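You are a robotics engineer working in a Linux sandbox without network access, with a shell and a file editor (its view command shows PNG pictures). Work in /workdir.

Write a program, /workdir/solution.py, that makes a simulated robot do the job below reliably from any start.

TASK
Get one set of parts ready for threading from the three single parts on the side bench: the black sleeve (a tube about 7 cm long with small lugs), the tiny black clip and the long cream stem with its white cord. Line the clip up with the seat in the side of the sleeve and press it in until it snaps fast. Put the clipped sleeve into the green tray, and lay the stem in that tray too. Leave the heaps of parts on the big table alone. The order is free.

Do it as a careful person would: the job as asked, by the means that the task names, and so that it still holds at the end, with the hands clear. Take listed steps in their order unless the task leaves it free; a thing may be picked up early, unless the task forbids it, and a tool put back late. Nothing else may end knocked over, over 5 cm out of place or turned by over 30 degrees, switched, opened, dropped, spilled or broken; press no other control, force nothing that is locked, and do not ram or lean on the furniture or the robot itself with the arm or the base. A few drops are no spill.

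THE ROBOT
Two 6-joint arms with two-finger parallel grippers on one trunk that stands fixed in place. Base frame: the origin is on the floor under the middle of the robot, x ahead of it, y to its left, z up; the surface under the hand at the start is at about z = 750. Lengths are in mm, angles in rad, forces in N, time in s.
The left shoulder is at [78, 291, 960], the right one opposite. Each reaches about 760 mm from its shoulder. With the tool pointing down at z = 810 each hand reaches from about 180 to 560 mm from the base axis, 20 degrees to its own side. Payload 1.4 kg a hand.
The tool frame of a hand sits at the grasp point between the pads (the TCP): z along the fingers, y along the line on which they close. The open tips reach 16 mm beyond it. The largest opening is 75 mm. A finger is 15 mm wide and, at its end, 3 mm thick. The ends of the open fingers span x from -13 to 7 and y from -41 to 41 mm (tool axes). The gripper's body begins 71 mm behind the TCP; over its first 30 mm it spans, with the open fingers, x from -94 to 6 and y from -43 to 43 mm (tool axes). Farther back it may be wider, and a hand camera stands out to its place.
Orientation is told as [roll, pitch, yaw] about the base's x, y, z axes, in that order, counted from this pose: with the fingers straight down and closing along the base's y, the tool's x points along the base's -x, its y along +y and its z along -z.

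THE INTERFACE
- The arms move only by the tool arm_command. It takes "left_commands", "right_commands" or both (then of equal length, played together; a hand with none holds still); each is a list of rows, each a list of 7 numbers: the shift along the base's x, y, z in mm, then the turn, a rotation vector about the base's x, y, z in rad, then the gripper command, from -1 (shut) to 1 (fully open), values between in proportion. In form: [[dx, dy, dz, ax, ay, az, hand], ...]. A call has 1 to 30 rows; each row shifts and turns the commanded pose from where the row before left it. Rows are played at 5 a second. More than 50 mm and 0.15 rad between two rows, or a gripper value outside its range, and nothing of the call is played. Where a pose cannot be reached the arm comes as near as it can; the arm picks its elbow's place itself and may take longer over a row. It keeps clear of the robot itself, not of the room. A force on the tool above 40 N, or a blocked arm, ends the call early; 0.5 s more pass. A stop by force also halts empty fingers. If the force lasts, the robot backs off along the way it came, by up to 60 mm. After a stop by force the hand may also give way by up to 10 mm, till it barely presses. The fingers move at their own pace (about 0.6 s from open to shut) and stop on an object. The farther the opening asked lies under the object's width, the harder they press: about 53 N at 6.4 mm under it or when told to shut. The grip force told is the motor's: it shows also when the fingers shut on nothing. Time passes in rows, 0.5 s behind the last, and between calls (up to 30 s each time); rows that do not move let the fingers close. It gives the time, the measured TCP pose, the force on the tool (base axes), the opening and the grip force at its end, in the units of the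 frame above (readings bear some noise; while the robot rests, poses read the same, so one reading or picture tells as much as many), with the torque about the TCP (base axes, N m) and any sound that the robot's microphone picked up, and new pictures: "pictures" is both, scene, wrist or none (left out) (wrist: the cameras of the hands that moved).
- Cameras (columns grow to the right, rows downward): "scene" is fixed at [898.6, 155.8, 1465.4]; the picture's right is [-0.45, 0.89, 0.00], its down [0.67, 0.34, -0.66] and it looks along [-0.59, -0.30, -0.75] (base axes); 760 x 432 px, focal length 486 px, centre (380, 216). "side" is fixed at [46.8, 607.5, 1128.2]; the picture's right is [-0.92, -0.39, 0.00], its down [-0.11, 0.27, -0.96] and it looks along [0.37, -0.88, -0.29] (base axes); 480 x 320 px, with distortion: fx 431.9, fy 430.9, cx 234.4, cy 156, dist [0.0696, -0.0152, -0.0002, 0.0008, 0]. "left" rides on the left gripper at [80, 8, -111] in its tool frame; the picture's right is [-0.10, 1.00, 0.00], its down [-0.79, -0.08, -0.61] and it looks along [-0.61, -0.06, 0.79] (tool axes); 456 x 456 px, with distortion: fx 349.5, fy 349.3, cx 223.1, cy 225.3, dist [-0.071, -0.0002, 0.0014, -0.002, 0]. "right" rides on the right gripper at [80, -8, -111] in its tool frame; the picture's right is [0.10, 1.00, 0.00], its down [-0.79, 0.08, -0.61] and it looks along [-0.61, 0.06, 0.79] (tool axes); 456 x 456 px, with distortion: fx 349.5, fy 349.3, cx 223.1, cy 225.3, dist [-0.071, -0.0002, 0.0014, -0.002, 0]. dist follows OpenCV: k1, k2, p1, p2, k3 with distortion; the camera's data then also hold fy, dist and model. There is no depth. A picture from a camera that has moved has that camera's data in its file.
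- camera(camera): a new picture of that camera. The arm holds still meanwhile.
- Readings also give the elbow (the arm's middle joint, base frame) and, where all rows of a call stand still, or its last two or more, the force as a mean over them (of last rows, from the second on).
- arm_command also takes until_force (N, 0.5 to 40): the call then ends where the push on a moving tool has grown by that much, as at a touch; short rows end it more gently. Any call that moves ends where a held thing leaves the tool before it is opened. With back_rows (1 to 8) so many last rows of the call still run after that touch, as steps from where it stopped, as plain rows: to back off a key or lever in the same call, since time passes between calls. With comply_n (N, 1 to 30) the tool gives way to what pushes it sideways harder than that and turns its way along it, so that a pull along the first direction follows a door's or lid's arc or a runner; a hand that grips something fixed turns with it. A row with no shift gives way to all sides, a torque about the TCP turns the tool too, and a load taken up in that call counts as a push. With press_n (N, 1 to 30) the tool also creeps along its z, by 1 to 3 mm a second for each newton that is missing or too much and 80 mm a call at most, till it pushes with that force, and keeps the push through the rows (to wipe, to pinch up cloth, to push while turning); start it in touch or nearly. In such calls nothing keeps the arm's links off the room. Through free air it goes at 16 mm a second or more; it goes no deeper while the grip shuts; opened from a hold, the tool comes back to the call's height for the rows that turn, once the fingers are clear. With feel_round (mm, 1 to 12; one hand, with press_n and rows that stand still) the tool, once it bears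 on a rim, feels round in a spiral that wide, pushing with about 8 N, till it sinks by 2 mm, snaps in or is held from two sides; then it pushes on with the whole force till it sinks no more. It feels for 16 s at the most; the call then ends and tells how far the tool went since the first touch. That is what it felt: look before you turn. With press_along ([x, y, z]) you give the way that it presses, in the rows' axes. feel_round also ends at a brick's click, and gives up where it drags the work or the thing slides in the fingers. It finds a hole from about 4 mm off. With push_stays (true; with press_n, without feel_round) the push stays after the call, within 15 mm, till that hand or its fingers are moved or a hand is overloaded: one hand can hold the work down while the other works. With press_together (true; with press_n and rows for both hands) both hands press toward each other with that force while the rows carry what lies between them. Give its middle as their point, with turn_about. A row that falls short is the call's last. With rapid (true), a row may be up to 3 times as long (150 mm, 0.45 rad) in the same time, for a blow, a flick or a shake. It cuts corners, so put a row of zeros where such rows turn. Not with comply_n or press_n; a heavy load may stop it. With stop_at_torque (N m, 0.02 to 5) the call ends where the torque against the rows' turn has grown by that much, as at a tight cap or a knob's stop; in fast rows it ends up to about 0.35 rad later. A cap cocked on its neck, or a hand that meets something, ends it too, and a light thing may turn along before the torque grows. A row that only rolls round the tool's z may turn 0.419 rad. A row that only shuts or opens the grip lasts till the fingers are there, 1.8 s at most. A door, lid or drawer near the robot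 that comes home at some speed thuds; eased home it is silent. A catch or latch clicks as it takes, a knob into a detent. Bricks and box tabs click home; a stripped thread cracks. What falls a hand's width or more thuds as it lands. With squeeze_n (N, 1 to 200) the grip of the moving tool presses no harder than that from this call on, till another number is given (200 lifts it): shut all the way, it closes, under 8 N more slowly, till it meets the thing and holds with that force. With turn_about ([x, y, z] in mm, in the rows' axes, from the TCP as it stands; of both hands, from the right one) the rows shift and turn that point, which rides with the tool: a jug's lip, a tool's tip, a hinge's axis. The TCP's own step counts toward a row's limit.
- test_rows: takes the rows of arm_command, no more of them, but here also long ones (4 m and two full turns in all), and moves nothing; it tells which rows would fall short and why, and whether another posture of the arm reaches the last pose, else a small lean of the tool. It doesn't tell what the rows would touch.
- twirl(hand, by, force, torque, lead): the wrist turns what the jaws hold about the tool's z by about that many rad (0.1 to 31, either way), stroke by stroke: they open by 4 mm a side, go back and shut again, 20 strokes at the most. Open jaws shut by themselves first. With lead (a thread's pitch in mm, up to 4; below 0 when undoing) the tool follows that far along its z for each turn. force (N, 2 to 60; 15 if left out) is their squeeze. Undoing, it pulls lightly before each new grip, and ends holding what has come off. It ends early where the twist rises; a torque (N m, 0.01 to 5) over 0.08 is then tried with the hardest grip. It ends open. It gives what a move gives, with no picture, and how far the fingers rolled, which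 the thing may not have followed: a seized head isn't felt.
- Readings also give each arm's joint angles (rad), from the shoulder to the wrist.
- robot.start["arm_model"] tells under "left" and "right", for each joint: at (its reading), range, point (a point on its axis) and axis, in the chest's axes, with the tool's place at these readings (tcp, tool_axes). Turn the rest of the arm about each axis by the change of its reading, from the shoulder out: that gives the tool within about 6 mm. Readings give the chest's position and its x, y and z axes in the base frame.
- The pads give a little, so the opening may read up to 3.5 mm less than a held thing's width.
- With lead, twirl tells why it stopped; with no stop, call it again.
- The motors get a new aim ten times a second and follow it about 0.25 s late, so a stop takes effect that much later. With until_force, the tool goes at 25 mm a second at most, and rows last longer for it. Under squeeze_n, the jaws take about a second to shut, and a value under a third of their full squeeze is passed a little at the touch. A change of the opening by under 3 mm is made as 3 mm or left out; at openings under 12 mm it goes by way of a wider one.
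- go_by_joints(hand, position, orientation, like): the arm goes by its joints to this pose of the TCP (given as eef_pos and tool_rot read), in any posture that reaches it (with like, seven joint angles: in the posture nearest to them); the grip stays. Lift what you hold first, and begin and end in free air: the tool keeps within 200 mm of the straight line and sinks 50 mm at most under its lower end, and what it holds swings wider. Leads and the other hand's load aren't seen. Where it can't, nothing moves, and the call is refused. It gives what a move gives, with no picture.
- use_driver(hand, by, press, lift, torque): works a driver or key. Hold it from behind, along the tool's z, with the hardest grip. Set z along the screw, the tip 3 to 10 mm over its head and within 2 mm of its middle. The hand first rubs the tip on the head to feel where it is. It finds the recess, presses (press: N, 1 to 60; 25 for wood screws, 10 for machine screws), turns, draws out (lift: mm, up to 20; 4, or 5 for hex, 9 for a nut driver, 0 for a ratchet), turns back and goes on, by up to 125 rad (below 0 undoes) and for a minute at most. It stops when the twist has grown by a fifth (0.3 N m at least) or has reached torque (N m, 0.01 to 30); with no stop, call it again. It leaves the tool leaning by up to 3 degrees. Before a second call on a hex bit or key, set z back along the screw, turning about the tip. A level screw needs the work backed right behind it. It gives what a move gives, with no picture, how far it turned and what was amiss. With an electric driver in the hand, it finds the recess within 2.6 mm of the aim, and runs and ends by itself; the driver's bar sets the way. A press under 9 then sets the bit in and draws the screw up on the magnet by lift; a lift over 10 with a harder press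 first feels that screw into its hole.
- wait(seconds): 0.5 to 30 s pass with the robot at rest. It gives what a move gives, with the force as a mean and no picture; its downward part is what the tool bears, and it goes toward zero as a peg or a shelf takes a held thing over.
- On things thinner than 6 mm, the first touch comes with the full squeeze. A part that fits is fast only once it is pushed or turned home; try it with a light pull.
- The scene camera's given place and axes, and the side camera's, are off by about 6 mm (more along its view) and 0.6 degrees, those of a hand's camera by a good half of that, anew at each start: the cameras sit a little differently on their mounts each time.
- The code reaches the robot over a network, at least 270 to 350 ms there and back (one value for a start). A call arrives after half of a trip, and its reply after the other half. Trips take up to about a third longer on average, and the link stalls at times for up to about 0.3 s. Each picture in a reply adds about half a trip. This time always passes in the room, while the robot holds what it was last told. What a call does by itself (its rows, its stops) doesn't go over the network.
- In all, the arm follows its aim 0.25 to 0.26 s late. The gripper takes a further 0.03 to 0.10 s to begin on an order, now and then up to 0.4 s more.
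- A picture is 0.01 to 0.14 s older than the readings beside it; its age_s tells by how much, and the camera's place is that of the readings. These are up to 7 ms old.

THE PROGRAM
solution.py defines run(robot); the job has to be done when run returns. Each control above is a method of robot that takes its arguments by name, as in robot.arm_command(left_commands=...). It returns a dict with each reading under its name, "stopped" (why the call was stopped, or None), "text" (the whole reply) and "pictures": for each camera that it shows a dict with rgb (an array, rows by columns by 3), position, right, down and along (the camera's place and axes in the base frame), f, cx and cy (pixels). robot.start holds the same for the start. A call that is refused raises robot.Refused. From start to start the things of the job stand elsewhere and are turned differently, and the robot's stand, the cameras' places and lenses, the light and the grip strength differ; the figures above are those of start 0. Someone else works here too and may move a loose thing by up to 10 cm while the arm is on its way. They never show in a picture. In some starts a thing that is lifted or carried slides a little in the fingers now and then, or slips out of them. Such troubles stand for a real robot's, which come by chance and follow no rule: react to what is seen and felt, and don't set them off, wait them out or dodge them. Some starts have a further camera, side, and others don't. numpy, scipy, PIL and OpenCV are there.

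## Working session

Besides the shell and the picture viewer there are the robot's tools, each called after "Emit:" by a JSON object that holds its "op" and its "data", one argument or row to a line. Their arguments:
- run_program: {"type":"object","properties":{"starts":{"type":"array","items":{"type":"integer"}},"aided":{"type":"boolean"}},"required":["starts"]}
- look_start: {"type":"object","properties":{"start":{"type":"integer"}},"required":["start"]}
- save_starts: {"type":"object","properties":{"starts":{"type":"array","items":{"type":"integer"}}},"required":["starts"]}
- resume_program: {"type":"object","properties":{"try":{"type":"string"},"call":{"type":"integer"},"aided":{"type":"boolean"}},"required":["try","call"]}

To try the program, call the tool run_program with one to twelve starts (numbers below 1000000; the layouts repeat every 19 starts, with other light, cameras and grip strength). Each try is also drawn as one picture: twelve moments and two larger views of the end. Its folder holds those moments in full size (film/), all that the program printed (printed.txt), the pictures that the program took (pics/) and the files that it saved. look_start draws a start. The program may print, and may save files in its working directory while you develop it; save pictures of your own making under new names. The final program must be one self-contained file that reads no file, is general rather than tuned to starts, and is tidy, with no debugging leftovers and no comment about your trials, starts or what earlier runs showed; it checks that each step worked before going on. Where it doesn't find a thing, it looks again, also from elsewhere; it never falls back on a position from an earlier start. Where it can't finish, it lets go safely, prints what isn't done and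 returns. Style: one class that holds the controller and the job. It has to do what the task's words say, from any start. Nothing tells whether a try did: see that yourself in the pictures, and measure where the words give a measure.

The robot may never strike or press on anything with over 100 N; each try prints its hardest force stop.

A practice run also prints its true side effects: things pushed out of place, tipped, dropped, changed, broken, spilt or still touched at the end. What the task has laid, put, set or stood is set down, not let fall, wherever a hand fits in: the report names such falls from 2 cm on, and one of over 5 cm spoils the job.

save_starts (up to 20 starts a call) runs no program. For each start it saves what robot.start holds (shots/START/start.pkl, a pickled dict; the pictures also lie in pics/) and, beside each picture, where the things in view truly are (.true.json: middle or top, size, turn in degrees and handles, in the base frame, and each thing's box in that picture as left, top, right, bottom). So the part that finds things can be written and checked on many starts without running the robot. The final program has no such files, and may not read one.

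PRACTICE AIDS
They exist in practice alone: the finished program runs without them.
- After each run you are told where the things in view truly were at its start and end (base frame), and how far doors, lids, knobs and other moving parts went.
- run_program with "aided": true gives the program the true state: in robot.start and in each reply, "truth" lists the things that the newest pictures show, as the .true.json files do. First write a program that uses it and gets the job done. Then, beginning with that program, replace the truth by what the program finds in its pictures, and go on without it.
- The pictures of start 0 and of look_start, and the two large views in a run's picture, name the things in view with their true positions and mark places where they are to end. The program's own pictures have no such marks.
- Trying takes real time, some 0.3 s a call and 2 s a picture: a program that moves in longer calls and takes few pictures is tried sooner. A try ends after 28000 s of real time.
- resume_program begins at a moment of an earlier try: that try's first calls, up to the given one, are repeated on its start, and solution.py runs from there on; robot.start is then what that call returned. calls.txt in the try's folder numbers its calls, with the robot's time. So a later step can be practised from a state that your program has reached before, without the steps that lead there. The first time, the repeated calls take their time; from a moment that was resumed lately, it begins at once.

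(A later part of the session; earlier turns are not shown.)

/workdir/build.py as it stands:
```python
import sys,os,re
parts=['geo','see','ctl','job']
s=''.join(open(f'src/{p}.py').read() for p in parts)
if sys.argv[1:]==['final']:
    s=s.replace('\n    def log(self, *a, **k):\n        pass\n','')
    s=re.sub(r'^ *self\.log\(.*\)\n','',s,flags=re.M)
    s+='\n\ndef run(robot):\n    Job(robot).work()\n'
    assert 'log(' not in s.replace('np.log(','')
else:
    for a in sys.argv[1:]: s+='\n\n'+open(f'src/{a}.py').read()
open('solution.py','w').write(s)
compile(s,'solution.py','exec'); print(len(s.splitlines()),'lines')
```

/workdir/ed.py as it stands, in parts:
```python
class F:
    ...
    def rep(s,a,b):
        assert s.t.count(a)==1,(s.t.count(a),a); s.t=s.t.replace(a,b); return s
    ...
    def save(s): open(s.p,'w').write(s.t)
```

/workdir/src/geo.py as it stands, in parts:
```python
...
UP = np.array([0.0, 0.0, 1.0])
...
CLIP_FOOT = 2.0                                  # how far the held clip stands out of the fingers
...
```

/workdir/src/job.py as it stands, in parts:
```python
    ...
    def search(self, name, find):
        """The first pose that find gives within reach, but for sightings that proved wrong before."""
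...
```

```bash
cd /workdir && cat src/see.py
```

```text
# ---------------------------------------------------------------- pictures

def make_view(picture):
    """A picture with its camera model and the colour measures that tell the things apart."""
    u, _, vt = np.linalg.svd(np.array([picture["right"], picture["down"], picture["along"]], float).T)
    matrix = np.array([[picture["f"], 0, picture["cx"]],
                       [0, picture.get("fy", picture["f"]), picture["cy"]], [0, 0, 1]], float)
    rgb = cv2.GaussianBlur(np.asarray(picture["rgb"], np.float32), (0, 0), 0.6)
    r, g, b = np.log(cv2.GaussianBlur(rgb, (0, 0), 0.8) + 8).transpose(2, 0, 1)
    ridge = cv2.morphologyEx(r, cv2.MORPH_TOPHAT, disc(21)) > 0.3
    reddish = (r - g > np.clip(0.4 * np.percentile(r - g, 85), 0.04, 0.12)) | (rgb[..., 0] > GLARE)
    return SimpleNamespace(
        eye=np.array(picture["position"], float), axes=u @ vt, matrix=matrix,
        lens=np.array(picture.get("dist", [0] * 5), float), size=np.array(rgb.shape[1::-1]), hidden=[],
        rgb=rgb, warm=rgb @ np.float32([1, 0.2, -0.35]), orange=rgb @ np.float32([1, 0, -0.8]),
        bright=g, yellow=2 * g - r - b, green=(g - r > 0.12 + 0.1 * ridge) & (g - b > 0.05),
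        wood=reddish & (g - b > 0.08))


def project(view, points):
    q = (np.atleast_2d(points) - view.eye) @ view.axes
    x, y = (q[:, :2] / np.maximum(q[:, 2:], 5)).T.clip(-1.5, 1.5)
    k1, k2, p1, p2, k3 = view.lens
    r = x * x + y * y
    bent = np.c_[x * k + 2 * p1 * x * y + p2 * (r + 2 * x * x), y * k + p1 * (r + 2 * y * y) + 2 * p2 * x * y]
    return bent * np.diag(view.matrix)[:2] + view.matrix[:2, 2]


def on_plane(view, pixels, z):
    flat = cv2.undistortPoints(np.array(pixels, float).reshape(-1, 1, 2), view.matrix, view.lens)[:, 0]
    rays = np.c_[flat, np.ones(len(flat))] @ view.axes.T
    return view.eye + rays * ((z - view.eye[2]) / np.minimum(rays[:, 2:], -1e-3))


def silhouette(view, parts):
    mask = np.zeros(view.size[::-1], np.uint8)
    for part in parts:
        cv2.fillConvexPoly(mask, cv2.convexHull(project(view, part).round().astype(np.int32)), 1)
    return mask


def disc(diameter):
    return cv2.getStructuringElement(cv2.MORPH_ELLIPSE, (int(diameter) | 1,) * 2)


def grown(mask, pixels):
    return cv2.dilate(mask.astype(np.uint8), disc(2 * pixels + 1)) > 0


def pixels_per_mm(view):
    return view.matrix[0, 0] / max(view.eye[2] - TABLE, 100)


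def patches(view, mask, z, ground, whole=False):
    """The mask's connected patches that have the ground round them, measured on a level plane."""
    count, labels, stats, _ = cv2.connectedComponentsWithStats(mask.astype(np.uint8))
    for k in range(1, count):
        left, top, width, height, area = stats[k]
        if area < 5 or (whole and min(left, top, *(view.size - (left + width, top + height))) < 2):
            continue
        window = np.s_[max(top - 8, 0):top + height + 8, max(left - 8, 0):left + width + 8]
        own = labels[window] == k
        ring = grown(own, 6) & ~grown(own, 3)
        if ground[window][ring].mean() < 0.55:
            continue
        rows, columns = np.nonzero(labels == k)
        points = on_plane(view, np.c_[columns, rows], z)
        spread, directions = np.linalg.eigh(np.cov(points[:, :2].T))
        yield SimpleNamespace(
            points=points, middle=points.mean(0), yaw=np.arctan2(directions[1, 1], directions[0, 1]),
            length=np.sqrt(12 * spread[1]), width=np.sqrt(12 * max(spread[0], 0)), pixels=(rows, columns))


def find_black_parts(view):
    """Poses at which the picture may show the sleeve and the clip, the likeliest first."""
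    shade = view.orange / np.maximum(
        cv2.morphologyEx(view.orange, cv2.MORPH_CLOSE, disc(34 * pixels_per_mm(view))), 10)
    mask = (shade < 0.58) & ~grown(silhouette(view, view.hidden) | view.green, 2)
    found = {"sleeve": [], "clip": []}
    for patch in patches(view, mask, TABLE + 5, view.wood, whole=True):
        for name, length, width, z in (("sleeve", 72, 20, SLEEVE_RADIUS), ("clip", 12, 8.5, CLIP_HEIGHT / 2)):
            misfit = (np.hypot(np.log(patch.length / length), 0.7 * np.log((patch.width + 1) / (width + 1)))
                      + 0.5 * shade[patch.pixels].min())
            if misfit < (0.45 if name == "sleeve" else 0.8):
                middle = on_plane(view, project(view, patch.middle), TABLE + z)[0]
                found[name].append((misfit, np.r_[middle, 0, 0, patch.yaw]))
    return {name: [pose for _, pose in sorted(hits, key=lambda hit: hit[0])] for name, hits in found.items()}


def sample(view, image, points):
    """The image's values where the picture shows these points; zero beyond its edges."""
    pixels = project(view, points.reshape(-1, 3))
    return map_coordinates(image, pixels.T[::-1], float, order=1).reshape(points.shape[:-1])


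def cream_stretches(view):
    """The two ends of each straight cream-coloured stretch on the wood, the longest first."""
    scale = pixels_per_mm(view)
    yellow = np.where(grown(view.green, 2), np.percentile(view.yellow, 25), view.yellow)
    bright, yellow, blue = (
        cv2.morphologyEx(cv2.GaussianBlur(image, (0, 0), max(0.5, scale)), cv2.MORPH_TOPHAT, disc(22 * scale))
        for image in (view.bright, yellow, np.log(view.rgb[..., 2] + 8)))
    glare = cv2.morphologyEx(np.uint8((view.rgb[..., 1] > GLARE) & (blue > 0.1)), cv2.MORPH_OPEN, disc(4 * scale + 1))
    mask = ((bright > 0.17) & (yellow > 0.045) | (glare > 0)) & ~grown(silhouette(view, view.hidden) | view.green, 2)
    stretches = []
    for patch in sorted(patches(view, mask, TABLE + STEM_RADIUS, view.wood), key=lambda patch: -patch.length):
        if 35 < patch.length < 260 and patch.width < min(18, patch.length / 3):
            along = (patch.points - patch.middle) @ heading(patch.yaw)
            stretches.append(patch.middle + np.outer([along.min(), along.max()], heading(patch.yaw)))
    return stretches


def breadth(view, pose, start, end):
    """A measure of how broad the bright thing is that lies along this part of the pose's x axis."""
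    across = np.outer(np.linspace(-12, 12, 49), heading(pose[5] + np.pi / 2))
    profile = sample(view, view.rgb[..., 1], stretch(pose, start, end)[:, None] + across).mean(0)
    return np.maximum(profile / max(profile[:3].mean(), profile[-3:].mean(), 1) - 1, 0).sum() + 1e-6


def find_stems(view):
    """Poses at which the picture may show the stem; one of its ends has to lie in the open.

    The head is broader than the shaft and ends in the thin cord; the other end goes on in the white tip.
    """
    lit = cv2.morphologyEx(view.bright, cv2.MORPH_CLOSE, disc(22 * pixels_per_mm(view)))
    open_ground = (lit > np.percentile(view.bright, 75) - 0.9) & ~grown(silhouette(view, view.hidden) | view.green, 2)
    stems = []
    for ends in cream_stretches(view):
        shaft, verdicts = min(np.linalg.norm(ends[1] - ends[0]) - 25, 35), []
        for pose in (stem_pose(ends), stem_pose(ends[::-1])):
            if sample(view, open_ground, stretch(pose, -13, 0)).min() > 0.5:
                step = breadth(view, pose, 3, 22) - breadth(view, pose, -18, -5)
                headness = np.clip(step / breadth(view, pose, shaft, shaft + 20) - 0.62, -0.4, 0.5)
                verdicts.append((abs(headness), pose if headness > 0 else end_for_end(pose)))
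        if verdicts:
            stems.append(max(verdicts, key=lambda verdict: verdict[0])[1])
    return stems


def fit_tray(view, patch, guesses):
    """Fit the tray to a green patch, from the first of the guesses that cover it best; gives its pose or None."""
    shown = (silhouette(view, view.hidden) == 0) & (view.green | view.wood | (view.rgb[..., 1] < GLARE))

    def overlap(pose):
        covered = silhouette(view, placed(TRAY, pose)) > 0
        return np.count_nonzero(covered & patch & shown) / max(np.count_nonzero((covered | patch) & shown), 1)

    image = 200 - 160 * cv2.GaussianBlur(view.green.astype(np.float32), (0, 0), 1.0)
    overlaps = np.array([overlap(guess) for guess in guesses])
    guess = guesses[np.argmax(overlaps > overlaps.max() - 0.012)]
    pose, share = fit_outline(view, image, lambda pose: placed(TRAY, pose), guess, (8, 8, 3, 0, 0, 0.1), 25, step=4)
    return pose if share > 0.3 and overlap(pose) > 0.65 else None


def find_trays(view):
    """The pose of the tray in a list, if the picture shows at least one end of it."""
    mask = cv2.morphologyEx(view.green.astype(np.uint8), cv2.MORPH_OPEN, disc(5))
    _, labels, stats, _ = cv2.connectedComponentsWithStats(mask)
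    for k in 1 + np.argsort(-stats[1:, cv2.CC_STAT_AREA])[:2]:
        points, guesses = on_plane(view, np.argwhere(labels == k)[::7, ::-1], TABLE + TRAY_HEIGHT)[:, :2], []
        for yaw in np.arange(0, np.pi, np.pi / 24):
            axes = turn(yaw * UP)[:2, :2]
            low, high = (points @ axes).min(0) + TRAY_HALF + 5, (points @ axes).max(0) - TRAY_HALF - 5
            guesses += [np.r_[axes @ middle, TABLE + 2, 0, 0, yaw] for middle in itertools.product(*zip(low, high))]
        if (pose := fit_tray(view, labels == k, guesses)) is not None:
            return [pose]
    return []


def refit_tray(view, tray, reach):
    """The tray's pose within reach of a known one, from as much of its walls as the picture shows, or None."""
    shifts = sorted(box(*[np.linspace(-reach, reach, 9)] * 2, (0,)) @ axes_of(tray).T, key=np.linalg.norm)
    return fit_tray(view, view.green, [tray + np.r_[shift, 0, 0, 0] for shift in shifts])


def tray_is_at(view, pose):
    """Whether the picture shows next to no green outside this pose of the tray, and no wood inside it."""
    figure, margin = silhouette(view, placed(TRAY, pose)) > 0, 14 * pixels_per_mm(view)
    brown = view.wood & (view.orange > 0.5 * view.rgb[..., 0])
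    wrong = (view.green & ~grown(figure, margin)) | (brown & ~grown(~figure, margin))
    wrong = cv2.morphologyEx(wrong.astype(np.uint8), cv2.MORPH_OPEN, disc(5))
    return wrong.sum() <= 0.03 * figure.sum()


def thin_and_white(view):
    blue = view.rgb[..., 2]
    return cv2.morphologyEx(blue, cv2.MORPH_TOPHAT, disc(7)) > 0.17 * blue


def clutter(view):
    """Where the picture shows something other than wood or the tray, the thin white cord included."""
    return grown((thin_and_white(view) | ~view.wood) & ~grown(view.green, 3), 4)


def survey(views, unfit, unseen):
    """A function that gives for points the chance that they are of no use; unfit masks such ground in a picture.

    Where the robot hides the ground in the first picture, the others overrule it. Beyond them all, unseen holds.
    """
    ranks = [3.0 + unfit(views[0]) - 2 * silhouette(views[0], views[0].hidden)]
    ranks += [(3.0 + unfit(view)) * (silhouette(view, view.hidden) == 0) for view in views[1:]]
    return lambda points: np.interp(np.max([sample(view, rank, points) for view, rank in zip(views, ranks)], 0),
                                    range(5), (unseen, 0, 1, 0, 1))


def cord_hangs_out(view, tray):
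    """Whether the picture shows a thin white line that runs from the tray out over the wood."""
    dark = view.bright < np.percentile(view.bright, 75) - 0.9
    bulky = cv2.morphologyEx(np.uint8(~view.wood), cv2.MORPH_OPEN, disc(9))
    mask = thin_and_white(view) & ~grown(silhouette(view, view.hidden + placed(TRAY, tray)) | dark | bulky, 3)
    return any(patch.length > 35 and box_distance(patch.points, tray, TRAY_HALF).max() < 220
               and box_distance(patch.points, tray, TRAY_HALF).min() < 70
               for patch in patches(view, grown(mask, 1), TABLE, view.wood))


def tray_contents(view):
    """The names of the things that the picture shows with the tray's green round them."""
    green = cv2.morphologyEx(view.green.astype(np.uint8), cv2.MORPH_OPEN, disc(5))
    if not green.any():
        return set()
    red, shade, _ = (view.rgb / np.median(view.rgb[view.green], 0)).transpose(2, 0, 1)
    inside = cv2.morphologyEx(green, cv2.MORPH_CLOSE, disc(30 * pixels_per_mm(view)), borderValue=0) > 0
    inside &= ~view.green & ~grown(silhouette(view, view.hidden), 3)
    names = set()
    for name, mask, length, width in (("sleeve", shade < 0.6, 40, 10), ("stem", red > 1.35, 60, 4)):
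        for patch in patches(view, grown(mask & inside, 1), TABLE + 6, view.green):
            if patch.length > length and patch.width > width:
                names.add(name)
    return names


def grain(view):
    """The fine pattern of the wood, and where the picture shows it well."""
    level = np.log(view.rgb.sum(2) + 20)
    pattern = level - cv2.GaussianBlur(level, (0, 0), 5)
    usable = ~grown(~view.wood | (silhouette(view, view.hidden) > 0), 12)
    return (128 + 1200 * pattern).clip(0, 255).astype(np.uint8), usable


def fit_tilt(first, second):
    """The turn that sets two views right, from how the table's grain moves between them, or None."""
    (pattern, usable), (other, other_usable) = grain(first), grain(second)
    rows, columns = np.indices(pattern.shape)
    ground = on_plane(first, np.c_[columns.ravel(), rows.ravel()], TABLE)
    lookup = project(second, ground).astype(np.float32).reshape(*pattern.shape, 2)
    usable &= cv2.remap(other_usable.astype(np.uint8), lookup, None, cv2.INTER_NEAREST) > 0
    usable &= np.linalg.norm(ground - first.eye, axis=1).reshape(pattern.shape) < 2 * (first.eye[2] - TABLE)
    other = cv2.remap(other, lookup, None, cv2.INTER_LINEAR)
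    marks = cv2.goodFeaturesToTrack(pattern, 400, 0.002, 9, blockSize=9,
                                    mask=cv2.erode(usable.astype(np.uint8), disc(21), borderValue=0))
    if marks is None:
        return None
    there = cv2.calcOpticalFlowPyrLK(pattern, other, marks, None, winSize=(25, 25), maxLevel=2)[0]
    back = cv2.calcOpticalFlowPyrLK(other, pattern, there, None, winSize=(25, 25), maxLevel=2)[0]
    sure = np.linalg.norm(back - marks, axis=2)[:, 0] < 0.5
    if sure.sum() < 25:
        return None
    rays = on_plane(first, marks[sure], TABLE) - first.eye
    pixels = project(second, on_plane(first, there[sure], TABLE))
    spread = np.array([0.08, 0.08, 8, 0.01, 0.01, 0.01, 0.07, 0.07, 0.07])

    def misfit(values):
        x = values * spread
        normal = turn((x[0], x[1], 0)) @ UP
        points = rays * ((TABLE + x[2] - first.eye[2]) / (rays @ normal))[:, None]
        moved = (points - turn(x[6:]) @ (second.eye - first.eye)) @ turn(x[3:6]) + second.eye
        return np.r_[(project(second, moved) - pixels).ravel(), 0.3 * values]

    fit = least_squares(misfit, np.zeros(9), loss="soft_l1", f_scale=1)
    fit = least_squares(misfit, fit.x, loss="cauchy", f_scale=0.3)
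    if (np.hypot(*fit.fun[:-9].reshape(-1, 2).T) < 0.7).sum() < 25:
        return None
    return -(fit.x * spread)[[0, 1, 8]]


def outside(polygon, pixels):
    """How far each pixel lies outside a convex polygon."""
    edges = np.roll(polygon, -1, 0) - polygon
    normals = np.c_[edges[:, 1], -edges[:, 0]] / np.maximum(np.hypot(*edges.T), 1e-9)[:, None]
    return (pixels @ normals.T - (normals * polygon).sum(1)).max(1)


def outline(view, parts, step):
    """Visible samples of the parts' common outline: two corner numbers, a blend and the normal."""
    pixels = [project(view, part) for part in parts]
    hulls = [cv2.convexHull(p.astype(np.float32), returnPoints=False)[:, 0] for p in pixels]
    polygons = [p[hull] for p, hull in zip(pixels, hulls)]
    covers = [cv2.convexHull(project(view, part).astype(np.float32))[:, 0] for part in view.hidden]
    samples, first = [], 0
    for polygon, hull, part in zip(polygons, hulls, parts):
        edges = np.roll(polygon, -1, 0) - polygon
        lengths = np.hypot(*edges.T)
        marks = np.r_[0, np.cumsum(lengths)]
        arc = np.arange(step / 2, marks[-1], step)
        i = np.searchsorted(marks, arc) - 1
        blend = (arc - marks[i]) / lengths[i]
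        at = polygon[i] + edges[i] * blend[:, None]
        normals = np.c_[edges[i, 1], -edges[i, 0]] / lengths[i, None]
        seen = ((at > 4) & (at < view.size - 5)).all(1)
        for other in polygons:
            if other is not polygon:
                seen &= (outside(other, at) > 0) & (outside(other, at + 2 * normals) > 0.5)
        for cover in covers:
            seen &= (outside(cover, at) > 2.5) & (outside(cover, at + 3 * normals) > 2.5)
        samples.append(np.c_[first + hull[i], first + np.roll(hull, -1)[i], blend, normals][seen])
        first += len(part)
    samples = np.vstack(samples)
    return samples[:, 0].astype(int), samples[:, 1].astype(int), samples[:, 2:3], samples[:, 3:]


def nearest_edges(image, at, normals, reach):
    """Distance along each normal to the best dark-to-bright edge, and that edge's strength."""
    steps = np.arange(-reach - 1, reach + 1.01, 0.5)
    profile = 0
    for side in (-0.7, 0, 0.7):
        p = (at + side * normals[:, ::-1] * (-1, 1))[:, None] + steps[:, None] * normals[:, None]
        profile = profile + map_coordinates(image, [p[..., 1], p[..., 0]], order=1, mode="nearest") / 3
    slope, steps = profile[:, 2:] - profile[:, :-2], steps[1:-1]
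    merit = slope / np.sqrt(np.maximum(profile[:, 1:-1], 0) + 40) * np.exp(-0.3 * (steps / reach) ** 2)
    i = np.argmax(merit[:, 1:-1], 1) + 1
    before, peak, after = (slope[np.arange(len(at)), i + k] for k in (-1, 0, 1))
    between = 0.5 * (before - after) / np.minimum(before - 2 * peak + after, -1e-6)
    return steps[i] + 0.5 * between.clip(-1, 1), peak


def fit_outline(view, image, shape, guess, spread, reach, step=1.5, keep=None):
    """Fit the parameters of shape to a dark figure's edges; gives them and the share that fits.

    spread is how far each parameter may be off the guess, reach how many pixels the outline may be.
    """
    guess, spread = np.array(guess, float), np.array(spread, float)
    free, x = np.nonzero(spread)[0], guess.copy()
    for radius in [r for r in (40, 25, 16, 12, 8, 5, 3, 2, 2) if r <= reach]:
        a, b, blend, normals = outline(view, shape(x), step)

        def pixels(values):
            corners = np.vstack(shape(values))
            return project(view, corners[a] * (1 - blend) + corners[b] * blend)

        if len(a) and keep:
            kept = keep(pixels(x))
            a, b, blend, normals = a[kept], b[kept], blend[kept], normals[kept]
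        if len(a) < 8:
            return guess, 0.0
        at = pixels(x)
        gaps, strength = nearest_edges(image, at, normals, radius)
        trust = ((strength - 2) / 8).clip(0, 1)
        slopes = np.array([((pixels(x + 1e-3 * np.diag(spread)[j]) - at) * normals).sum(1) * 1e3 for j in free]).T
        move = np.zeros(len(free))
        for softness in (radius, radius / 2, radius / 3, max(radius / 5, 0.5), max(radius / 5, 0.5)):
            weight = 1.5 * trust / (1 + ((gaps - slopes @ move) / softness) ** 2) ** 2
            move = np.linalg.solve(slopes.T @ (slopes * weight[:, None]) + np.eye(len(free)),
                                   slopes.T @ (weight * gaps) - (x - guess)[free] / spread[free])
        x[free] += move * spread[free]
    return x, float(np.mean((abs(gaps - slopes @ move) < 1) * trust))


def fit_part(view, name, guess, reach):
    """Fit the sleeve or the clip as it lies; gives its pose and the share of its outline that fits.

    White highlights on the sleeve are dimmed first. The clip is too small to tell its own height.
    """
    if name == "clip":
        return fit_outline(view, view.warm, lambda pose: placed(CLIP, pose), guess, (10, 10, 0, 0, 0, 0.2), reach)
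    tint = view.warm[view.wood].sum() / max(view.orange[view.wood].sum(), 1)
    dimmed = np.minimum(view.warm, 1.3 * tint * view.orange)
    guess = np.r_[guess[:3], LUG_ROLL * round(guess[3] / LUG_ROLL), 0, guess[5]]
    pose, share = fit_outline(view, dimmed, lambda pose: placed(SLEEVE, pose), guess, (10, 10, 3, 0.05, 0, 0.2), reach)
    pose[:3] += (view.eye - pose[:3]) * BLUR_DEPTH / (view.eye[2] - pose[2])
    return pose, share


def fit_any_way(view, name, guess):
    """Fits of the sleeve or the clip that begin from a rough guess, turned and shifted in several ways."""
    if name == "clip":
        return [fit_part(view, name, guess + (0, 0, 0, 0, 0, yaw), 5) for yaw in np.arange(4) * np.pi / 4]
    across = heading(guess[5] + np.pi / 2)
    return [fit_part(view, name, np.r_[guess[:3] + aside * across, roll, 0, guess[5] + flip], 16)
            for aside, roll in ((0, 0), (-3, 0), (3, 0), (0, -LUG_ROLL), (0, LUG_ROLL)) for flip in FLIPS]


def dark_stretch(view, origin, direction, reach):
    """Where along a line the wood is hidden by something: from and to, counted from origin."""
    steps = np.arange(-reach, reach, 0.1)
    profile = sample(view, view.orange, origin + np.outer(steps, direction))
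    slope = profile[8:] - profile[:-8]
    return steps[4 + slope.argmin()], steps[4 + slope.argmax()]


def near_tips(pixels):
    """Which of the fingers' pixels lie near their ends; these point up in a hand's picture."""
    return pixels[:, 1] < pixels[:, 1].min() + 38
```

```bash
cd /workdir && grep -n "pick\|table\|SETBACK" runs/077_start314/more.txt | head -50; echo; tail -22 runs/077_start316/more.txt; echo; grep -n -B8 -A3 SETBACK runs/077_start306/more.txt | tail -16
```

```text
34:[143] r table 764.38
36:[146] r pick [-7.7 -4.4 -1.7] [ 0.  -0.2 -1.2]
38:[149] r pick [-1.9  0.2 -1.3] [-0.3  0.2 -0.4]
40:[152] r pick [-1.5 -1.7 -1.6] [-0.2  0.3 -0.8]
42:[155] r pick [-0.4  0.3 -1.3] [-0.3  0.3  2.6]
44:[158] r pick [ 0.4  1.4 -1.2] [-0.2  0.2  2.4]
46:[161] r pick [ 0.1 -0.3 -1.3] [-0.   0.1  1.8]
48:[164] r pick [ 0.4 -0.6 -1.3] [-0.2  0.3  2.9]
50:[167] r pick [-0.6 -0.3 -1.1] [0.1 0.2 2.5]
52:[170] r pick [-0.8 -0.2 -1.2] [-0.1  0.3  2.2]
54:[173] r pick [ 1.2 -1.2 -1.3] [ 0.2  0.1 -0.5]
55:[173] SETBACK the fingers would not settle at the clip
64:[198] r table 765.03
66:[201] r pick [-11.2   1.   -2.5] [ 0.  -0.2  0.6]
68:[204] r pick [-2.8 -0.9 -2. ] [-0.2 -0.2 -0.9]
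70:[207] r pick [ 0.1 -0.1 -1.6] [-0.  -0.2  4.1]
72:[210] r pick [-1.2  0.3 -1.9] [ 0.1 -0.1  2.7]
74:[213] r pick [-0.9  0.2 -1.9] [ 0.  -0.1  5.9]
76:[216] r pick [ 1.6 -0.7 -1.8] [ 0.  -0.1  3.6]
78:[219] r pick [-0.1 -1.1 -1.6] [ 0.2 -0.2 -1.1]
80:[222] r pick [-0.6  0.3 -1.5] [ 0.4 -0.3  0.7]
82:[225] r pick [-0.1  0.3  0.2] [ 0.2 -0.2  1.6]

[159] l seat False [ 6.4 -1.8 21.2] 21.17 [ 1.   1.8 -0.8] 2.60 1.00 | true [ 2.  -0.2 10. ] dy181 t0,0 S420,150
[162] l track sleeve [416.9 146.1 762. ] [-0.   0.   6.5] 2.07
[162] l seat False [ 0.3 -0.9  3.5] 3.54 [ 0.1  0.  -0.8] 1.00 1.00 | true [ 2.  -0.2 10. ] dy181 t0,0 S420,150
[165] l track sleeve [416.7 146.  762.1] [0.3 0.  6.5] 2.11
[165] l seat True [-1.  -0.4  0.4] 0.13 [ 0.2  0.1 -0.7] 2.10 1.00 | true [ 1.  -0.1 10. ] dy181 t1,0 S420,150
[166] l push 6 [ 0.1  0.2 -1.2] [0.4 0.8 7.9]
[167] l push 9 [ 0.3  0.6 -1.8] [-1.2  1.6 11.4]
  [168] heard: snap
[168] l push 12 [ 0.4  0.9 -3. ] [-1.4  0.7 13.5]
[170] l after press | true [ 2.  -0.2  9. ] dy181 t0,0 S419,150
[173] l search tray 0 [ 537.2 -155.9  750.     0.     0.     1.6]
[173] l left the sleeve is not in the tray
[174] l search sleeve 0 [422.3 145.9 758.4   0.    0.   -3. ]
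[178] l recognise sleeve [417.1 146.7 761. ] [0.3 0.  6.5] 1.93
[178] l sleeve plan [-26.4   0.   -6.    0.3   0. ]
[183] l recognise sleeve [417.1 147.2 762.7] [0.2 0.  7.6] 1.88
[188] l clasp sleeve 18.2 [391.7 143.9 755.7]
[194] l walls [  5.2 -13.7   0.    0.    0.    0. ]
  [200] MOVED clip [586.0, -96.0, 776.0] [599.0, -97.0, 771.0]
[204] l stowed sleeve True
[207] l search tray 0 [ 543.2 -159.8  750.1    0.     0.     1.6]
[207] l left

9-[17] r search tray 0 [ 624.5 -116.1  743.8    0.     0.     1.5]
10-[17] r left the stem is not in the tray the clip is not fast in the sleeve the sleeve is not in the tray
11-[18] r search stem 0 [286.5 -46.1 753.5   0.    0.    0.2]
--
54-[126] l push 9 [-0.3 -0.7 -1.7] [-0.1 -1.1 10.6]
55-  [127] heard: snap
56-[127] l push 12 [-0.8 -1.1 -2.8] [ 0.2  0.8 12.6]
57-[129] l after press | true [1.3 0.6 9. ] dy180 t0,0 S417,143
58-[132] l search tray 0 [ 621.4 -116.7  749.9    0.     0.     1.5]
59-[132] l left the sleeve is not in the tray
60-[133] l search sleeve 0 [418.2 144.9 758.4   0.    0.    1.9]
61-[137] r recognise sleeve [416.6 154.  762.7] [ -0.3   0.  291.3] 1.26
62:[137] SETBACK the sleeve is out of reach
63-[141] r search tray 0 [ 621.4 -116.9  749.8    0.     0.     1.5]
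64-[141] r left the sleeve is not in the tray
65-[142] r search sleeve 0 [418.  144.9 758.4   0.    0.    1.9]
```

```bash
cd /workdir && cat > t62.py <<'E'
import glob,re,sys,numpy as np,collections
seqs=[]
for d in sorted(glob.glob('runs/0[67]*_start*')):
    try: L=open(d+'/more.txt').read().split('\n')
    except: continue
    cur=None
    for l in L:
        if re.search(r' [lr] table ',l): cur=[]; seqs.append((d,cur))
        m=re.search(r' [lr] pick \[([^\]]*)\]',l)
        if m and cur is not None: cur.append([float(x) for x in m.group(1).split()])
print(len(seqs),sorted(collections.Counter(len(s) for d,s in seqs).items()))
for d,s in seqs:
    if len(s)>=6: print(d[5:],[x[2] for x in s])
# response to correction as function of the previous z error
R=collections.defaultdict(list)
for d,s in seqs:
    for a,b in zip(s,s[1:]): R[round(a[2]*2)/2].append(b[2])
for k in sorted(R): print(k,len(R[k]),np.percentile(R[k],[10,25,50,75,90]).round(1))
E
python3 t62.py
```

```text
131 [(1, 24), (2, 48), (3, 29), (4, 13), (5, 6), (6, 4), (8, 2), (9, 1), (10, 4)]
062_start180 [0.5, -0.4, 1.1, -1.6, -0.8, 1.1, 0.8, -0.6]
065_start210 [0.3, 1.4, 1.1, -1.8, -1.0, 0.2]
070_start254 [-0.1, -1.6, 2.0, 1.0, -0.5, -1.1, -0.7, -0.7, 1.3, 1.5]
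070_start257 [-1.8, -1.7, -1.8, -1.4, -1.9, -0.9, -1.2, 0.7, -0.8, -0.3]
076_start295 [-1.9, -1.9, -1.6, -1.8, -1.6, -1.7, -1.7, -0.9, 0.7, -1.1]
076_start295 [-2.0, -1.8, -2.0, -1.8, -1.5, -1.4, -1.4, -0.6]
077_start300 [-0.5, -1.5, 1.5, -0.9, -1.3, 0.3]
077_start312 [-0.0, -0.9, -1.3, 0.8, 0.6, 0.2]
077_start313 [-0.2, 0.4, 1.7, -0.7, -0.7, 0.6]
077_start314 [-1.7, -1.3, -1.6, -1.3, -1.2, -1.3, -1.3, -1.1, -1.2, -1.3]
077_start314 [-2.5, -2.0, -1.6, -1.9, -1.9, -1.8, -1.6, -1.5, 0.2]
-2.5 2 [-1.8 -1.6 -1.2 -0.9 -0.6]
-2.0 26 [-1.8 -1.7 -1.4 -0.3  1. ]
-1.5 33 [-1.8 -1.5 -0.9  0.3  1. ]
-1.0 43 [-1.2 -0.5  0.2  0.5  0.8]
-0.5 34 [-0.8 -0.4  0.2  0.6  1.2]
0.0 37 [-1.2 -0.6 -0.2  0.5  0.8]
0.5 28 [-0.8 -0.5 -0.2  0.2  0.5]
1.0 29 [-1.  -0.6 -0.4  0.2  0.6]
1.5 12 [-1.3 -0.9  0.   0.7  1.1]
2.0 2 [-1.6 -1.2 -0.4  0.3  0.7]
2.5 1 [-2. -2. -2. -2. -2.]
```

```bash
cd /workdir && grep -h " [lr] table " runs/0[4-7]*_start*/more.txt | awk '{print int($4/2)*2}' | sort -n | uniq -c; grep -h "SETBACK" runs/07[0-7]*_start*/more.txt | sed 's/^\[[0-9]*\] //' | sort | uniq -c | sort -rn; ls -d runs/07[0-7]*_start* | wc -l; cat ed.py
```

```text
      1 740
      1 742
      1 744
     19 746
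     39 748
     41 750
     44 752
     33 754
     19 756
     12 758
      2 760
      1 762
      4 764
     13 SETBACK the tray has been moved
     10 SETBACK neither arm can reach
      5 SETBACK the sleeve is out of reach
      4 SETBACK the hand does not see the tray's wall
      3 SETBACK the right arm fell short
      3 SETBACK the fingers would not settle at the clip
      2 SETBACK stopped in row 9 (right hand): the held thing left the tool; the commanded pose is now the measured one
      2 SETBACK stopped in row 4 (right hand): the held thing left the tool; the commanded pose is now the measured one
      2 SETBACK stopped in row 2 (left hand): the held thing left the tool; the commanded pose is now the measured one
      1 SETBACK the stem is not where it seemed to be
      1 SETBACK the stem has gone from its place
      1 SETBACK the stem already lies in the tray
      1 SETBACK the fingers missed the stem
      1 SETBACK stopped in row 10 (right hand): the held thing left the tool; the commanded pose is now the measured one
      1 SETBACK neither arm can reach the stem
73
class F:
    def __init__(s,n): s.p=f'/workdir/src/{n}.py'; s.t=open(s.p).read()
    def rep(s,a,b):
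        assert s.t.count(a)==1,(s.t.count(a),a); s.t=s.t.replace(a,b); return s
    def between(s,a,b,new):
        i=s.t.index(a); k=s.t.index(b,i+1) if b else len(s.t); s.t=s.t[:i]+new+s.t[k:]; return s
    def save(s): open(s.p,'w').write(s.t)
```

```bash
cd /workdir && cat > e78.py <<'E'
from ed import F
j=F('job')
j.rep('''        shift = (CLIP_FOOT + 0.5) * UP
        for _ in range(10):
''','''        shift, on_table = (CLIP_FOOT + 0.5) * UP, 0
        for _ in range(14):
''')
j.rep('''            shift = -0.7 * error
        else:
''','''            on_table = on_table + 1 if error[2] < -CLIP_FOOT / 2 else 0
            shift = -0.7 * error + 2 * UP * (on_table > 1)
        else:
''')
j.rep('''            except (Setback, self.robot.Refused) as setback:
''','''            except (Setback, self.robot.Refused, *FAILED_FITS) as setback:
''')
j.save()
c=F('ctl')
c.rep('''Sighting = collections.namedtuple("Sighting", "name outlook x y")
''','''Sighting = collections.namedtuple("Sighting", "name outlook x y")
FAILED_FITS = (ValueError, cv2.error)            # what a picture raises that nothing can be fitted to
''')
c.save()
E
python3 e78.py && python3 build.py dev x6
```

```text
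1602 lines
```

Emit:
{"op": "run_program", "data": {
  "starts": [314,295,317,318,319,320,321,322,323,324,325,326],
  "aided": true
}}

```text
start 314: the program ran to its end; ended at 406 s after 241 calls; force stops 0; side effects: none; picture: runs/078_start314/film.png
truly, at the start (base frame, mm): spare black sleeve middle [265.0, -5.0, 758.0], turned 52.0 degrees; green tray middle [525.0, -173.0, 776.0], turned 2.0 degrees; spare stem middle [389.0, -74.0, 754.0], turned 10.0 degrees; loose clip middle [280.0, 70.0, 752.0], turned 180.0 degrees; stem's tied cord middle [289.0, -191.0, 752.0]
truly, at the end (base frame, mm): spare black sleeve middle [537.0, -206.0, 762.0], turned 91.0 degrees; green tray middle [513.0, -183.0, 772.0], turned 0.0 degrees; spare stem middle [474.0, -192.0, 758.0], turned 86.0 degrees; stem's tied cord middle [505.0, -285.0, 756.0]; loose clip middle [536.0, -204.0, 771.0], turned -89.0 degrees
truly, parts that move: white tip turns from 0 (shut) to 90 (open) degrees: -1.2 at the start, -80.7 to 3.9 on the way, 3.9 at the end
  [200] heard: snap
Done.

start 295: the program ran to its end; ended at 337 s after 226 calls; force stops 0; side effects: none; picture: runs/078_start295/film.png
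truly, at the start (base frame, mm): spare black sleeve middle [265.0, -5.0, 758.0], turned 52.0 degrees; green tray middle [525.0, -173.0, 776.0], turned 2.0 degrees; spare stem middle [389.0, -74.0, 754.0], turned 10.0 degrees; loose clip middle [280.0, 70.0, 752.0], turned 180.0 degrees; stem's tied cord middle [289.0, -191.0, 752.0]
truly, at the end (base frame, mm): spare black sleeve middle [552.0, -92.0, 762.0], turned 94.0 degrees; green tray middle [520.0, -176.0, 772.0], turned 2.0 degrees; spare stem middle [492.0, -172.0, 759.0], turned 92.0 degrees; stem's tied cord middle [541.0, -255.0, 756.0]; white tip middle [487.0, -57.0, 757.0], turned to -1.2 degrees (shut 0.0, open 90.0); loose clip middle [552.0, -90.0, 771.0], turned -85.0 degrees
truly, parts that move: white tip turns from 0 (shut) to 90 (open) degrees: -1.2 at the start, -79.5 to -1.2 on the way, -1.2 at the end
  [187] heard: snap
Done.

start 317: the program ran to its end; ended at 336 s after 219 calls; force stops 0; side effects: none; picture: runs/078_start317/film.png
truly, at the start (base frame, mm): spare black sleeve middle [384.0, 51.0, 758.0], turned -85.0 degrees; green tray middle [525.0, -173.0, 776.0], turned 2.0 degrees; spare stem middle [389.0, -74.0, 754.0], turned 10.0 degrees; stem's tied cord middle [289.0, -191.0, 752.0]; loose clip middle [280.0, 70.0, 752.0], turned 180.0 degrees
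truly, at the end (base frame, mm): spare black sleeve middle [554.0, -144.0, 762.0], turned -85.0 degrees; green tray middle [523.0, -191.0, 772.0], turned 1.0 degrees; spare stem middle [491.0, -198.0, 759.0], turned 91.0 degrees; stem's tied cord middle [547.0, -284.0, 756.0]; white tip middle [489.0, -84.0, 757.0], turned to -1.2 degrees (shut 0.0, open 90.0); loose clip middle [554.0, -146.0, 771.0], turned 94.0 degrees
truly, parts that move: white tip turns from 0 (shut) to 90 (open) degrees: -1.2 at the start, -78.9 to -1.2 on the way, -1.2 at the end
  [174] heard: snap
Done.

start 318: the program ran to its end; ended at 766 s after 536 calls; force stops 0; side effects: none; picture: runs/078_start318/film.png
truly, at the start (base frame, mm): spare black sleeve middle [332.0, 80.0, 758.0], turned -102.0 degrees; green tray middle [525.0, -173.0, 776.0], turned 2.0 degrees; spare stem middle [389.0, -74.0, 754.0], turned 10.0 degrees; loose clip middle [280.0, 70.0, 752.0], turned 180.0 degrees; stem's tied cord middle [289.0, -191.0, 752.0]
truly, at the end (base frame, mm): spare black sleeve middle [301.0, -52.0, 758.0], turned -179.0 degrees; green tray middle [525.0, -175.0, 772.0], turned 1.0 degrees; spare stem middle [494.0, -190.0, 759.0], turned -89.0 degrees; white tip middle [497.0, -305.0, 757.0], turned to -1.2 degrees (shut 0.0, open 90.0); stem's tied cord middle [483.0, -128.0, 756.0]
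truly, parts that move: white tip turns from 0 (shut) to 90 (open) degrees: -1.2 at the start, -79.5 to -1.2 on the way, -1.2 at the end
Setback: the clip did not snap.
   at [180]
Setback: neither arm can reach the clip.
   at [194]
Setback: the clip did not snap.
   at [265]
Setback: neither arm can reach the clip.
   at [279]
Setback: the clip is not where it seemed to be.
   at [350]
Setback: neither arm can reach the clip.
   at [409]
Setback: neither arm can reach the clip.
   at [422]
Setback: neither arm can reach the clip.
   at [481]
Not done: the clip is not fast in the sleeve; the sleeve is not in the tray.

start 319: the program ran to its end; ended at 329 s after 204 calls; force stops 0; side effects: none; picture: runs/078_start319/film.png
truly, at the start (base frame, mm): spare black sleeve middle [439.0, 100.0, 758.0], turned 50.0 degrees; green tray middle [525.0, -123.0, 776.0], turned 2.0 degrees; spare stem middle [389.0, -24.0, 754.0], turned 10.0 degrees; loose clip middle [280.0, 120.0, 752.0], turned 180.0 degrees; stem's tied cord middle [289.0, -141.0, 752.0]
truly, at the end (base frame, mm): spare black sleeve middle [579.0, -58.0, 762.0], turned -91.0 degrees; green tray middle [526.0, -131.0, 772.0], turned 1.0 degrees; spare stem middle [498.0, -158.0, 759.0], turned 90.0 degrees; stem's tied cord middle [543.0, -233.0, 756.0]; white tip middle [498.0, -43.0, 757.0], turned to -1.2 degrees (shut 0.0, open 90.0)
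truly, parts that move: white tip turns from 0 (shut) to 90 (open) degrees: -1.2 at the start, -82.8 to -1.1 on the way, -1.2 at the end
  [165] heard: snap
Done.

start 320: the program ran to its end; ended at 338 s after 212 calls; force stops 0; side effects: none; picture: runs/078_start320/film.png
truly, at the start (base frame, mm): spare black sleeve middle [365.0, 0.0, 758.0], turned -71.0 degrees; green tray middle [623.0, 126.0, 776.0], turned 92.0 degrees; spare stem middle [524.0, -11.0, 754.0], turned 100.0 degrees; loose clip middle [380.0, -120.0, 752.0], turned -90.0 degrees; stem's tied cord middle [641.0, -110.0, 752.0]
truly, at the end (base frame, mm): spare black sleeve middle [542.0, 115.0, 762.0], turned 3.0 degrees; green tray middle [624.0, 137.0, 772.0], turned 92.0 degrees; spare stem middle [607.0, 168.0, 759.0], turned -178.0 degrees; white tip middle [493.0, 163.0, 757.0], turned to -1.2 degrees (shut 0.0, open 90.0); loose clip middle [544.0, 115.0, 771.0], turned 4.0 degrees
truly, parts that move: white tip turns from 0 (shut) to 90 (open) degrees: -1.2 at the start, -73.9 to -1.2 on the way, -1.2 at the end
  [172] heard: snap
Done.

start 321: the program ran to its end; ended at 324 s after 213 calls; force stops 0; side effects: none; picture: runs/078_start321/film.png
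truly, at the start (base frame, mm): spare black sleeve middle [316.0, -96.0, 758.0], turned 17.0 degrees; green tray middle [623.0, 125.0, 776.0], turned 92.0 degrees; spare stem middle [524.0, -11.0, 754.0], turned 100.0 degrees; loose clip middle [380.0, -120.0, 752.0], turned -90.0 degrees; stem's tied cord middle [641.0, -111.0, 752.0]
truly, at the end (base frame, mm): spare black sleeve middle [541.0, 151.0, 762.0], turned -1.0 degrees; green tray middle [618.0, 171.0, 772.0], turned 89.0 degrees; spare stem middle [609.0, 205.0, 759.0], turned 179.0 degrees; white tip middle [495.0, 208.0, 757.0], turned to -1.2 degrees (shut 0.0, open 90.0); loose clip middle [543.0, 151.0, 771.0], turned 179.0 degrees
truly, parts that move: white tip turns from 0 (shut) to 90 (open) degrees: -1.2 at the start, -68.5 to -1.2 on the way, -1.2 at the end
  [5] MOVED tray [623.0, 125.0, 776.0] [615.0, 176.0, 776.0]
Setback: the tray has been moved.
   at [13]
  [166] heard: snap
Done.

start 322: the program ran to its end; ended at 375 s after 251 calls; force stops 0; side effects: none; picture: runs/078_start322/film.png
truly, at the start (base frame, mm): spare black sleeve middle [427.0, 92.0, 758.0], turned -139.0 degrees; green tray middle [525.0, -173.0, 776.0], turned 2.0 degrees; spare stem middle [389.0, -74.0, 754.0], turned 10.0 degrees; loose clip middle [280.0, 70.0, 752.0], turned 180.0 degrees; stem's tied cord middle [289.0, -191.0, 752.0]
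truly, at the end (base frame, mm): spare black sleeve middle [555.0, -95.0, 762.0], turned -88.0 degrees; green tray middle [527.0, -176.0, 772.0], turned 2.0 degrees; spare stem middle [498.0, -159.0, 759.0], turned 91.0 degrees; stem's tied cord middle [535.0, -234.0, 756.0]; white tip middle [495.0, -45.0, 757.0], turned to -1.2 degrees (shut 0.0, open 90.0); loose clip middle [555.0, -97.0, 771.0], turned -88.0 degrees
truly, parts that move: white tip turns from 0 (shut) to 90 (open) degrees: -1.2 at the start, -85.3 to -1.2 on the way, -1.2 at the end
  [207] heard: snap
Done.

start 323: the program ran to its end; ended at 344 s after 230 calls; force stops 0; side effects: none; picture: runs/078_start323/film.png
truly, at the start (base frame, mm): spare black sleeve middle [294.0, -32.0, 758.0], turned -39.0 degrees; green tray middle [575.0, -173.0, 776.0], turned 2.0 degrees; spare stem middle [439.0, -74.0, 754.0], turned 10.0 degrees; stem's tied cord middle [339.0, -191.0, 752.0]; loose clip middle [330.0, 70.0, 752.0], turned 180.0 degrees
truly, at the end (base frame, mm): spare black sleeve middle [599.0, -247.0, 762.0], turned 93.0 degrees; green tray middle [570.0, -201.0, 772.0], turned 2.0 degrees; spare stem middle [540.0, -227.0, 759.0], turned -87.0 degrees; white tip middle [546.0, -341.0, 757.0], turned to -1.2 degrees (shut 0.0, open 90.0); loose clip middle [599.0, -245.0, 771.0], turned -88.0 degrees; stem's tied cord middle [576.0, -127.0, 755.0]
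truly, parts that move: white tip turns from 0 (shut) to 90 (open) degrees: -1.2 at the start, -80.8 to -1.2 on the way, -1.2 at the end
  [22] stopped in row 6 (right hand): the held thing left the tool; the commanded pose is now the measured one
Setback: stopped in row 6 (right hand): the held thing left the tool; the commanded pose is now the measured one.
   at [22]
  [185] heard: snap
Done.

start 324: the program ran to its end; ended at 329 s after 218 calls; force stops 0; side effects: none; picture: runs/078_start324/film.png
truly, at the start (base frame, mm): spare black sleeve middle [269.0, 5.0, 758.0], turned 11.0 degrees; green tray middle [525.0, -173.0, 776.0], turned 2.0 degrees; spare stem middle [389.0, -74.0, 754.0], turned 10.0 degrees; loose clip middle [280.0, 70.0, 752.0], turned 180.0 degrees; stem's tied cord middle [289.0, -191.0, 752.0]
truly, at the end (base frame, mm): spare black sleeve middle [526.0, -293.0, 762.0], turned 93.0 degrees; green tray middle [502.0, -213.0, 772.0], turned 2.0 degrees; spare stem middle [474.0, -234.0, 759.0], turned -87.0 degrees; stem's tied cord middle [439.0, -150.0, 756.0]; white tip middle [480.0, -348.0, 757.0], turned to -1.2 degrees (shut 0.0, open 90.0); loose clip middle [526.0, -291.0, 771.0], turned -87.0 degrees
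truly, parts that move: white tip turns from 0 (shut) to 90 (open) degrees: -1.2 at the start, -78.9 to -1.2 on the way, -1.2 at the end
  [5] MOVED tray [525.0, -173.0, 776.0] [504.0, -224.0, 776.0]
Setback: the tray has been moved.
   at [13]
  [175] heard: snap
Done.

start 325: the program ran to its end; ended at 322 s after 211 calls; force stops 0; side effects: none; picture: runs/078_start325/film.png
truly, at the start (base frame, mm): spare black sleeve middle [418.0, 144.0, 758.0], turned -70.0 degrees; green tray middle [525.0, -123.0, 776.0], turned 2.0 degrees; spare stem middle [389.0, -24.0, 754.0], turned 10.0 degrees; stem's tied cord middle [289.0, -141.0, 752.0]; loose clip middle [280.0, 120.0, 752.0], turned 180.0 degrees
truly, at the end (base frame, mm): spare black sleeve middle [629.0, -39.0, 762.0], turned -97.0 degrees; green tray middle [578.0, -112.0, 772.0], turned -1.0 degrees; spare stem middle [515.0, -81.0, 758.0], turned 84.0 degrees
truly, parts that move: white tip turns from 0 (shut) to 90 (open) degrees: -1.2 at the start, -90 to 24.6 on the way, 24.6 at the end
  [5] MOVED tray [525.0, -123.0, 776.0] [581.0, -112.0, 775.0]
Setback: the tray has been moved.
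   at [13]
  [96] MOVED stem [558.0, -88.0, 765.0] [515.0, -81.0, 758.0]
  [171] heard: snap
Done.

start 326: the program ran to its end; ended at 313 s after 205 calls; force stops 0; side effects: none; picture: runs/078_start326/film.png
truly, at the start (base frame, mm): spare black sleeve middle [334.0, 154.0, 758.0], turned 30.0 degrees; green tray middle [525.0, -123.0, 776.0], turned 2.0 degrees; spare stem middle [389.0, -24.0, 754.0], turned 10.0 degrees; stem's tied cord middle [289.0, -141.0, 752.0]
truly, at the end (base frame, mm): spare black sleeve middle [585.0, -56.0, 762.0], turned -90.0 degrees; green tray middle [525.0, -125.0, 772.0], turned 2.0 degrees; spare stem middle [495.0, -119.0, 759.0], turned 89.0 degrees; stem's tied cord middle [534.0, -198.0, 756.0]
truly, parts that move: white tip turns from 0 (shut) to 90 (open) degrees: -1.2 at the start, -88.1 to -1.2 on the way, -1.2 at the end
  [168] heard: snap
Done.
```

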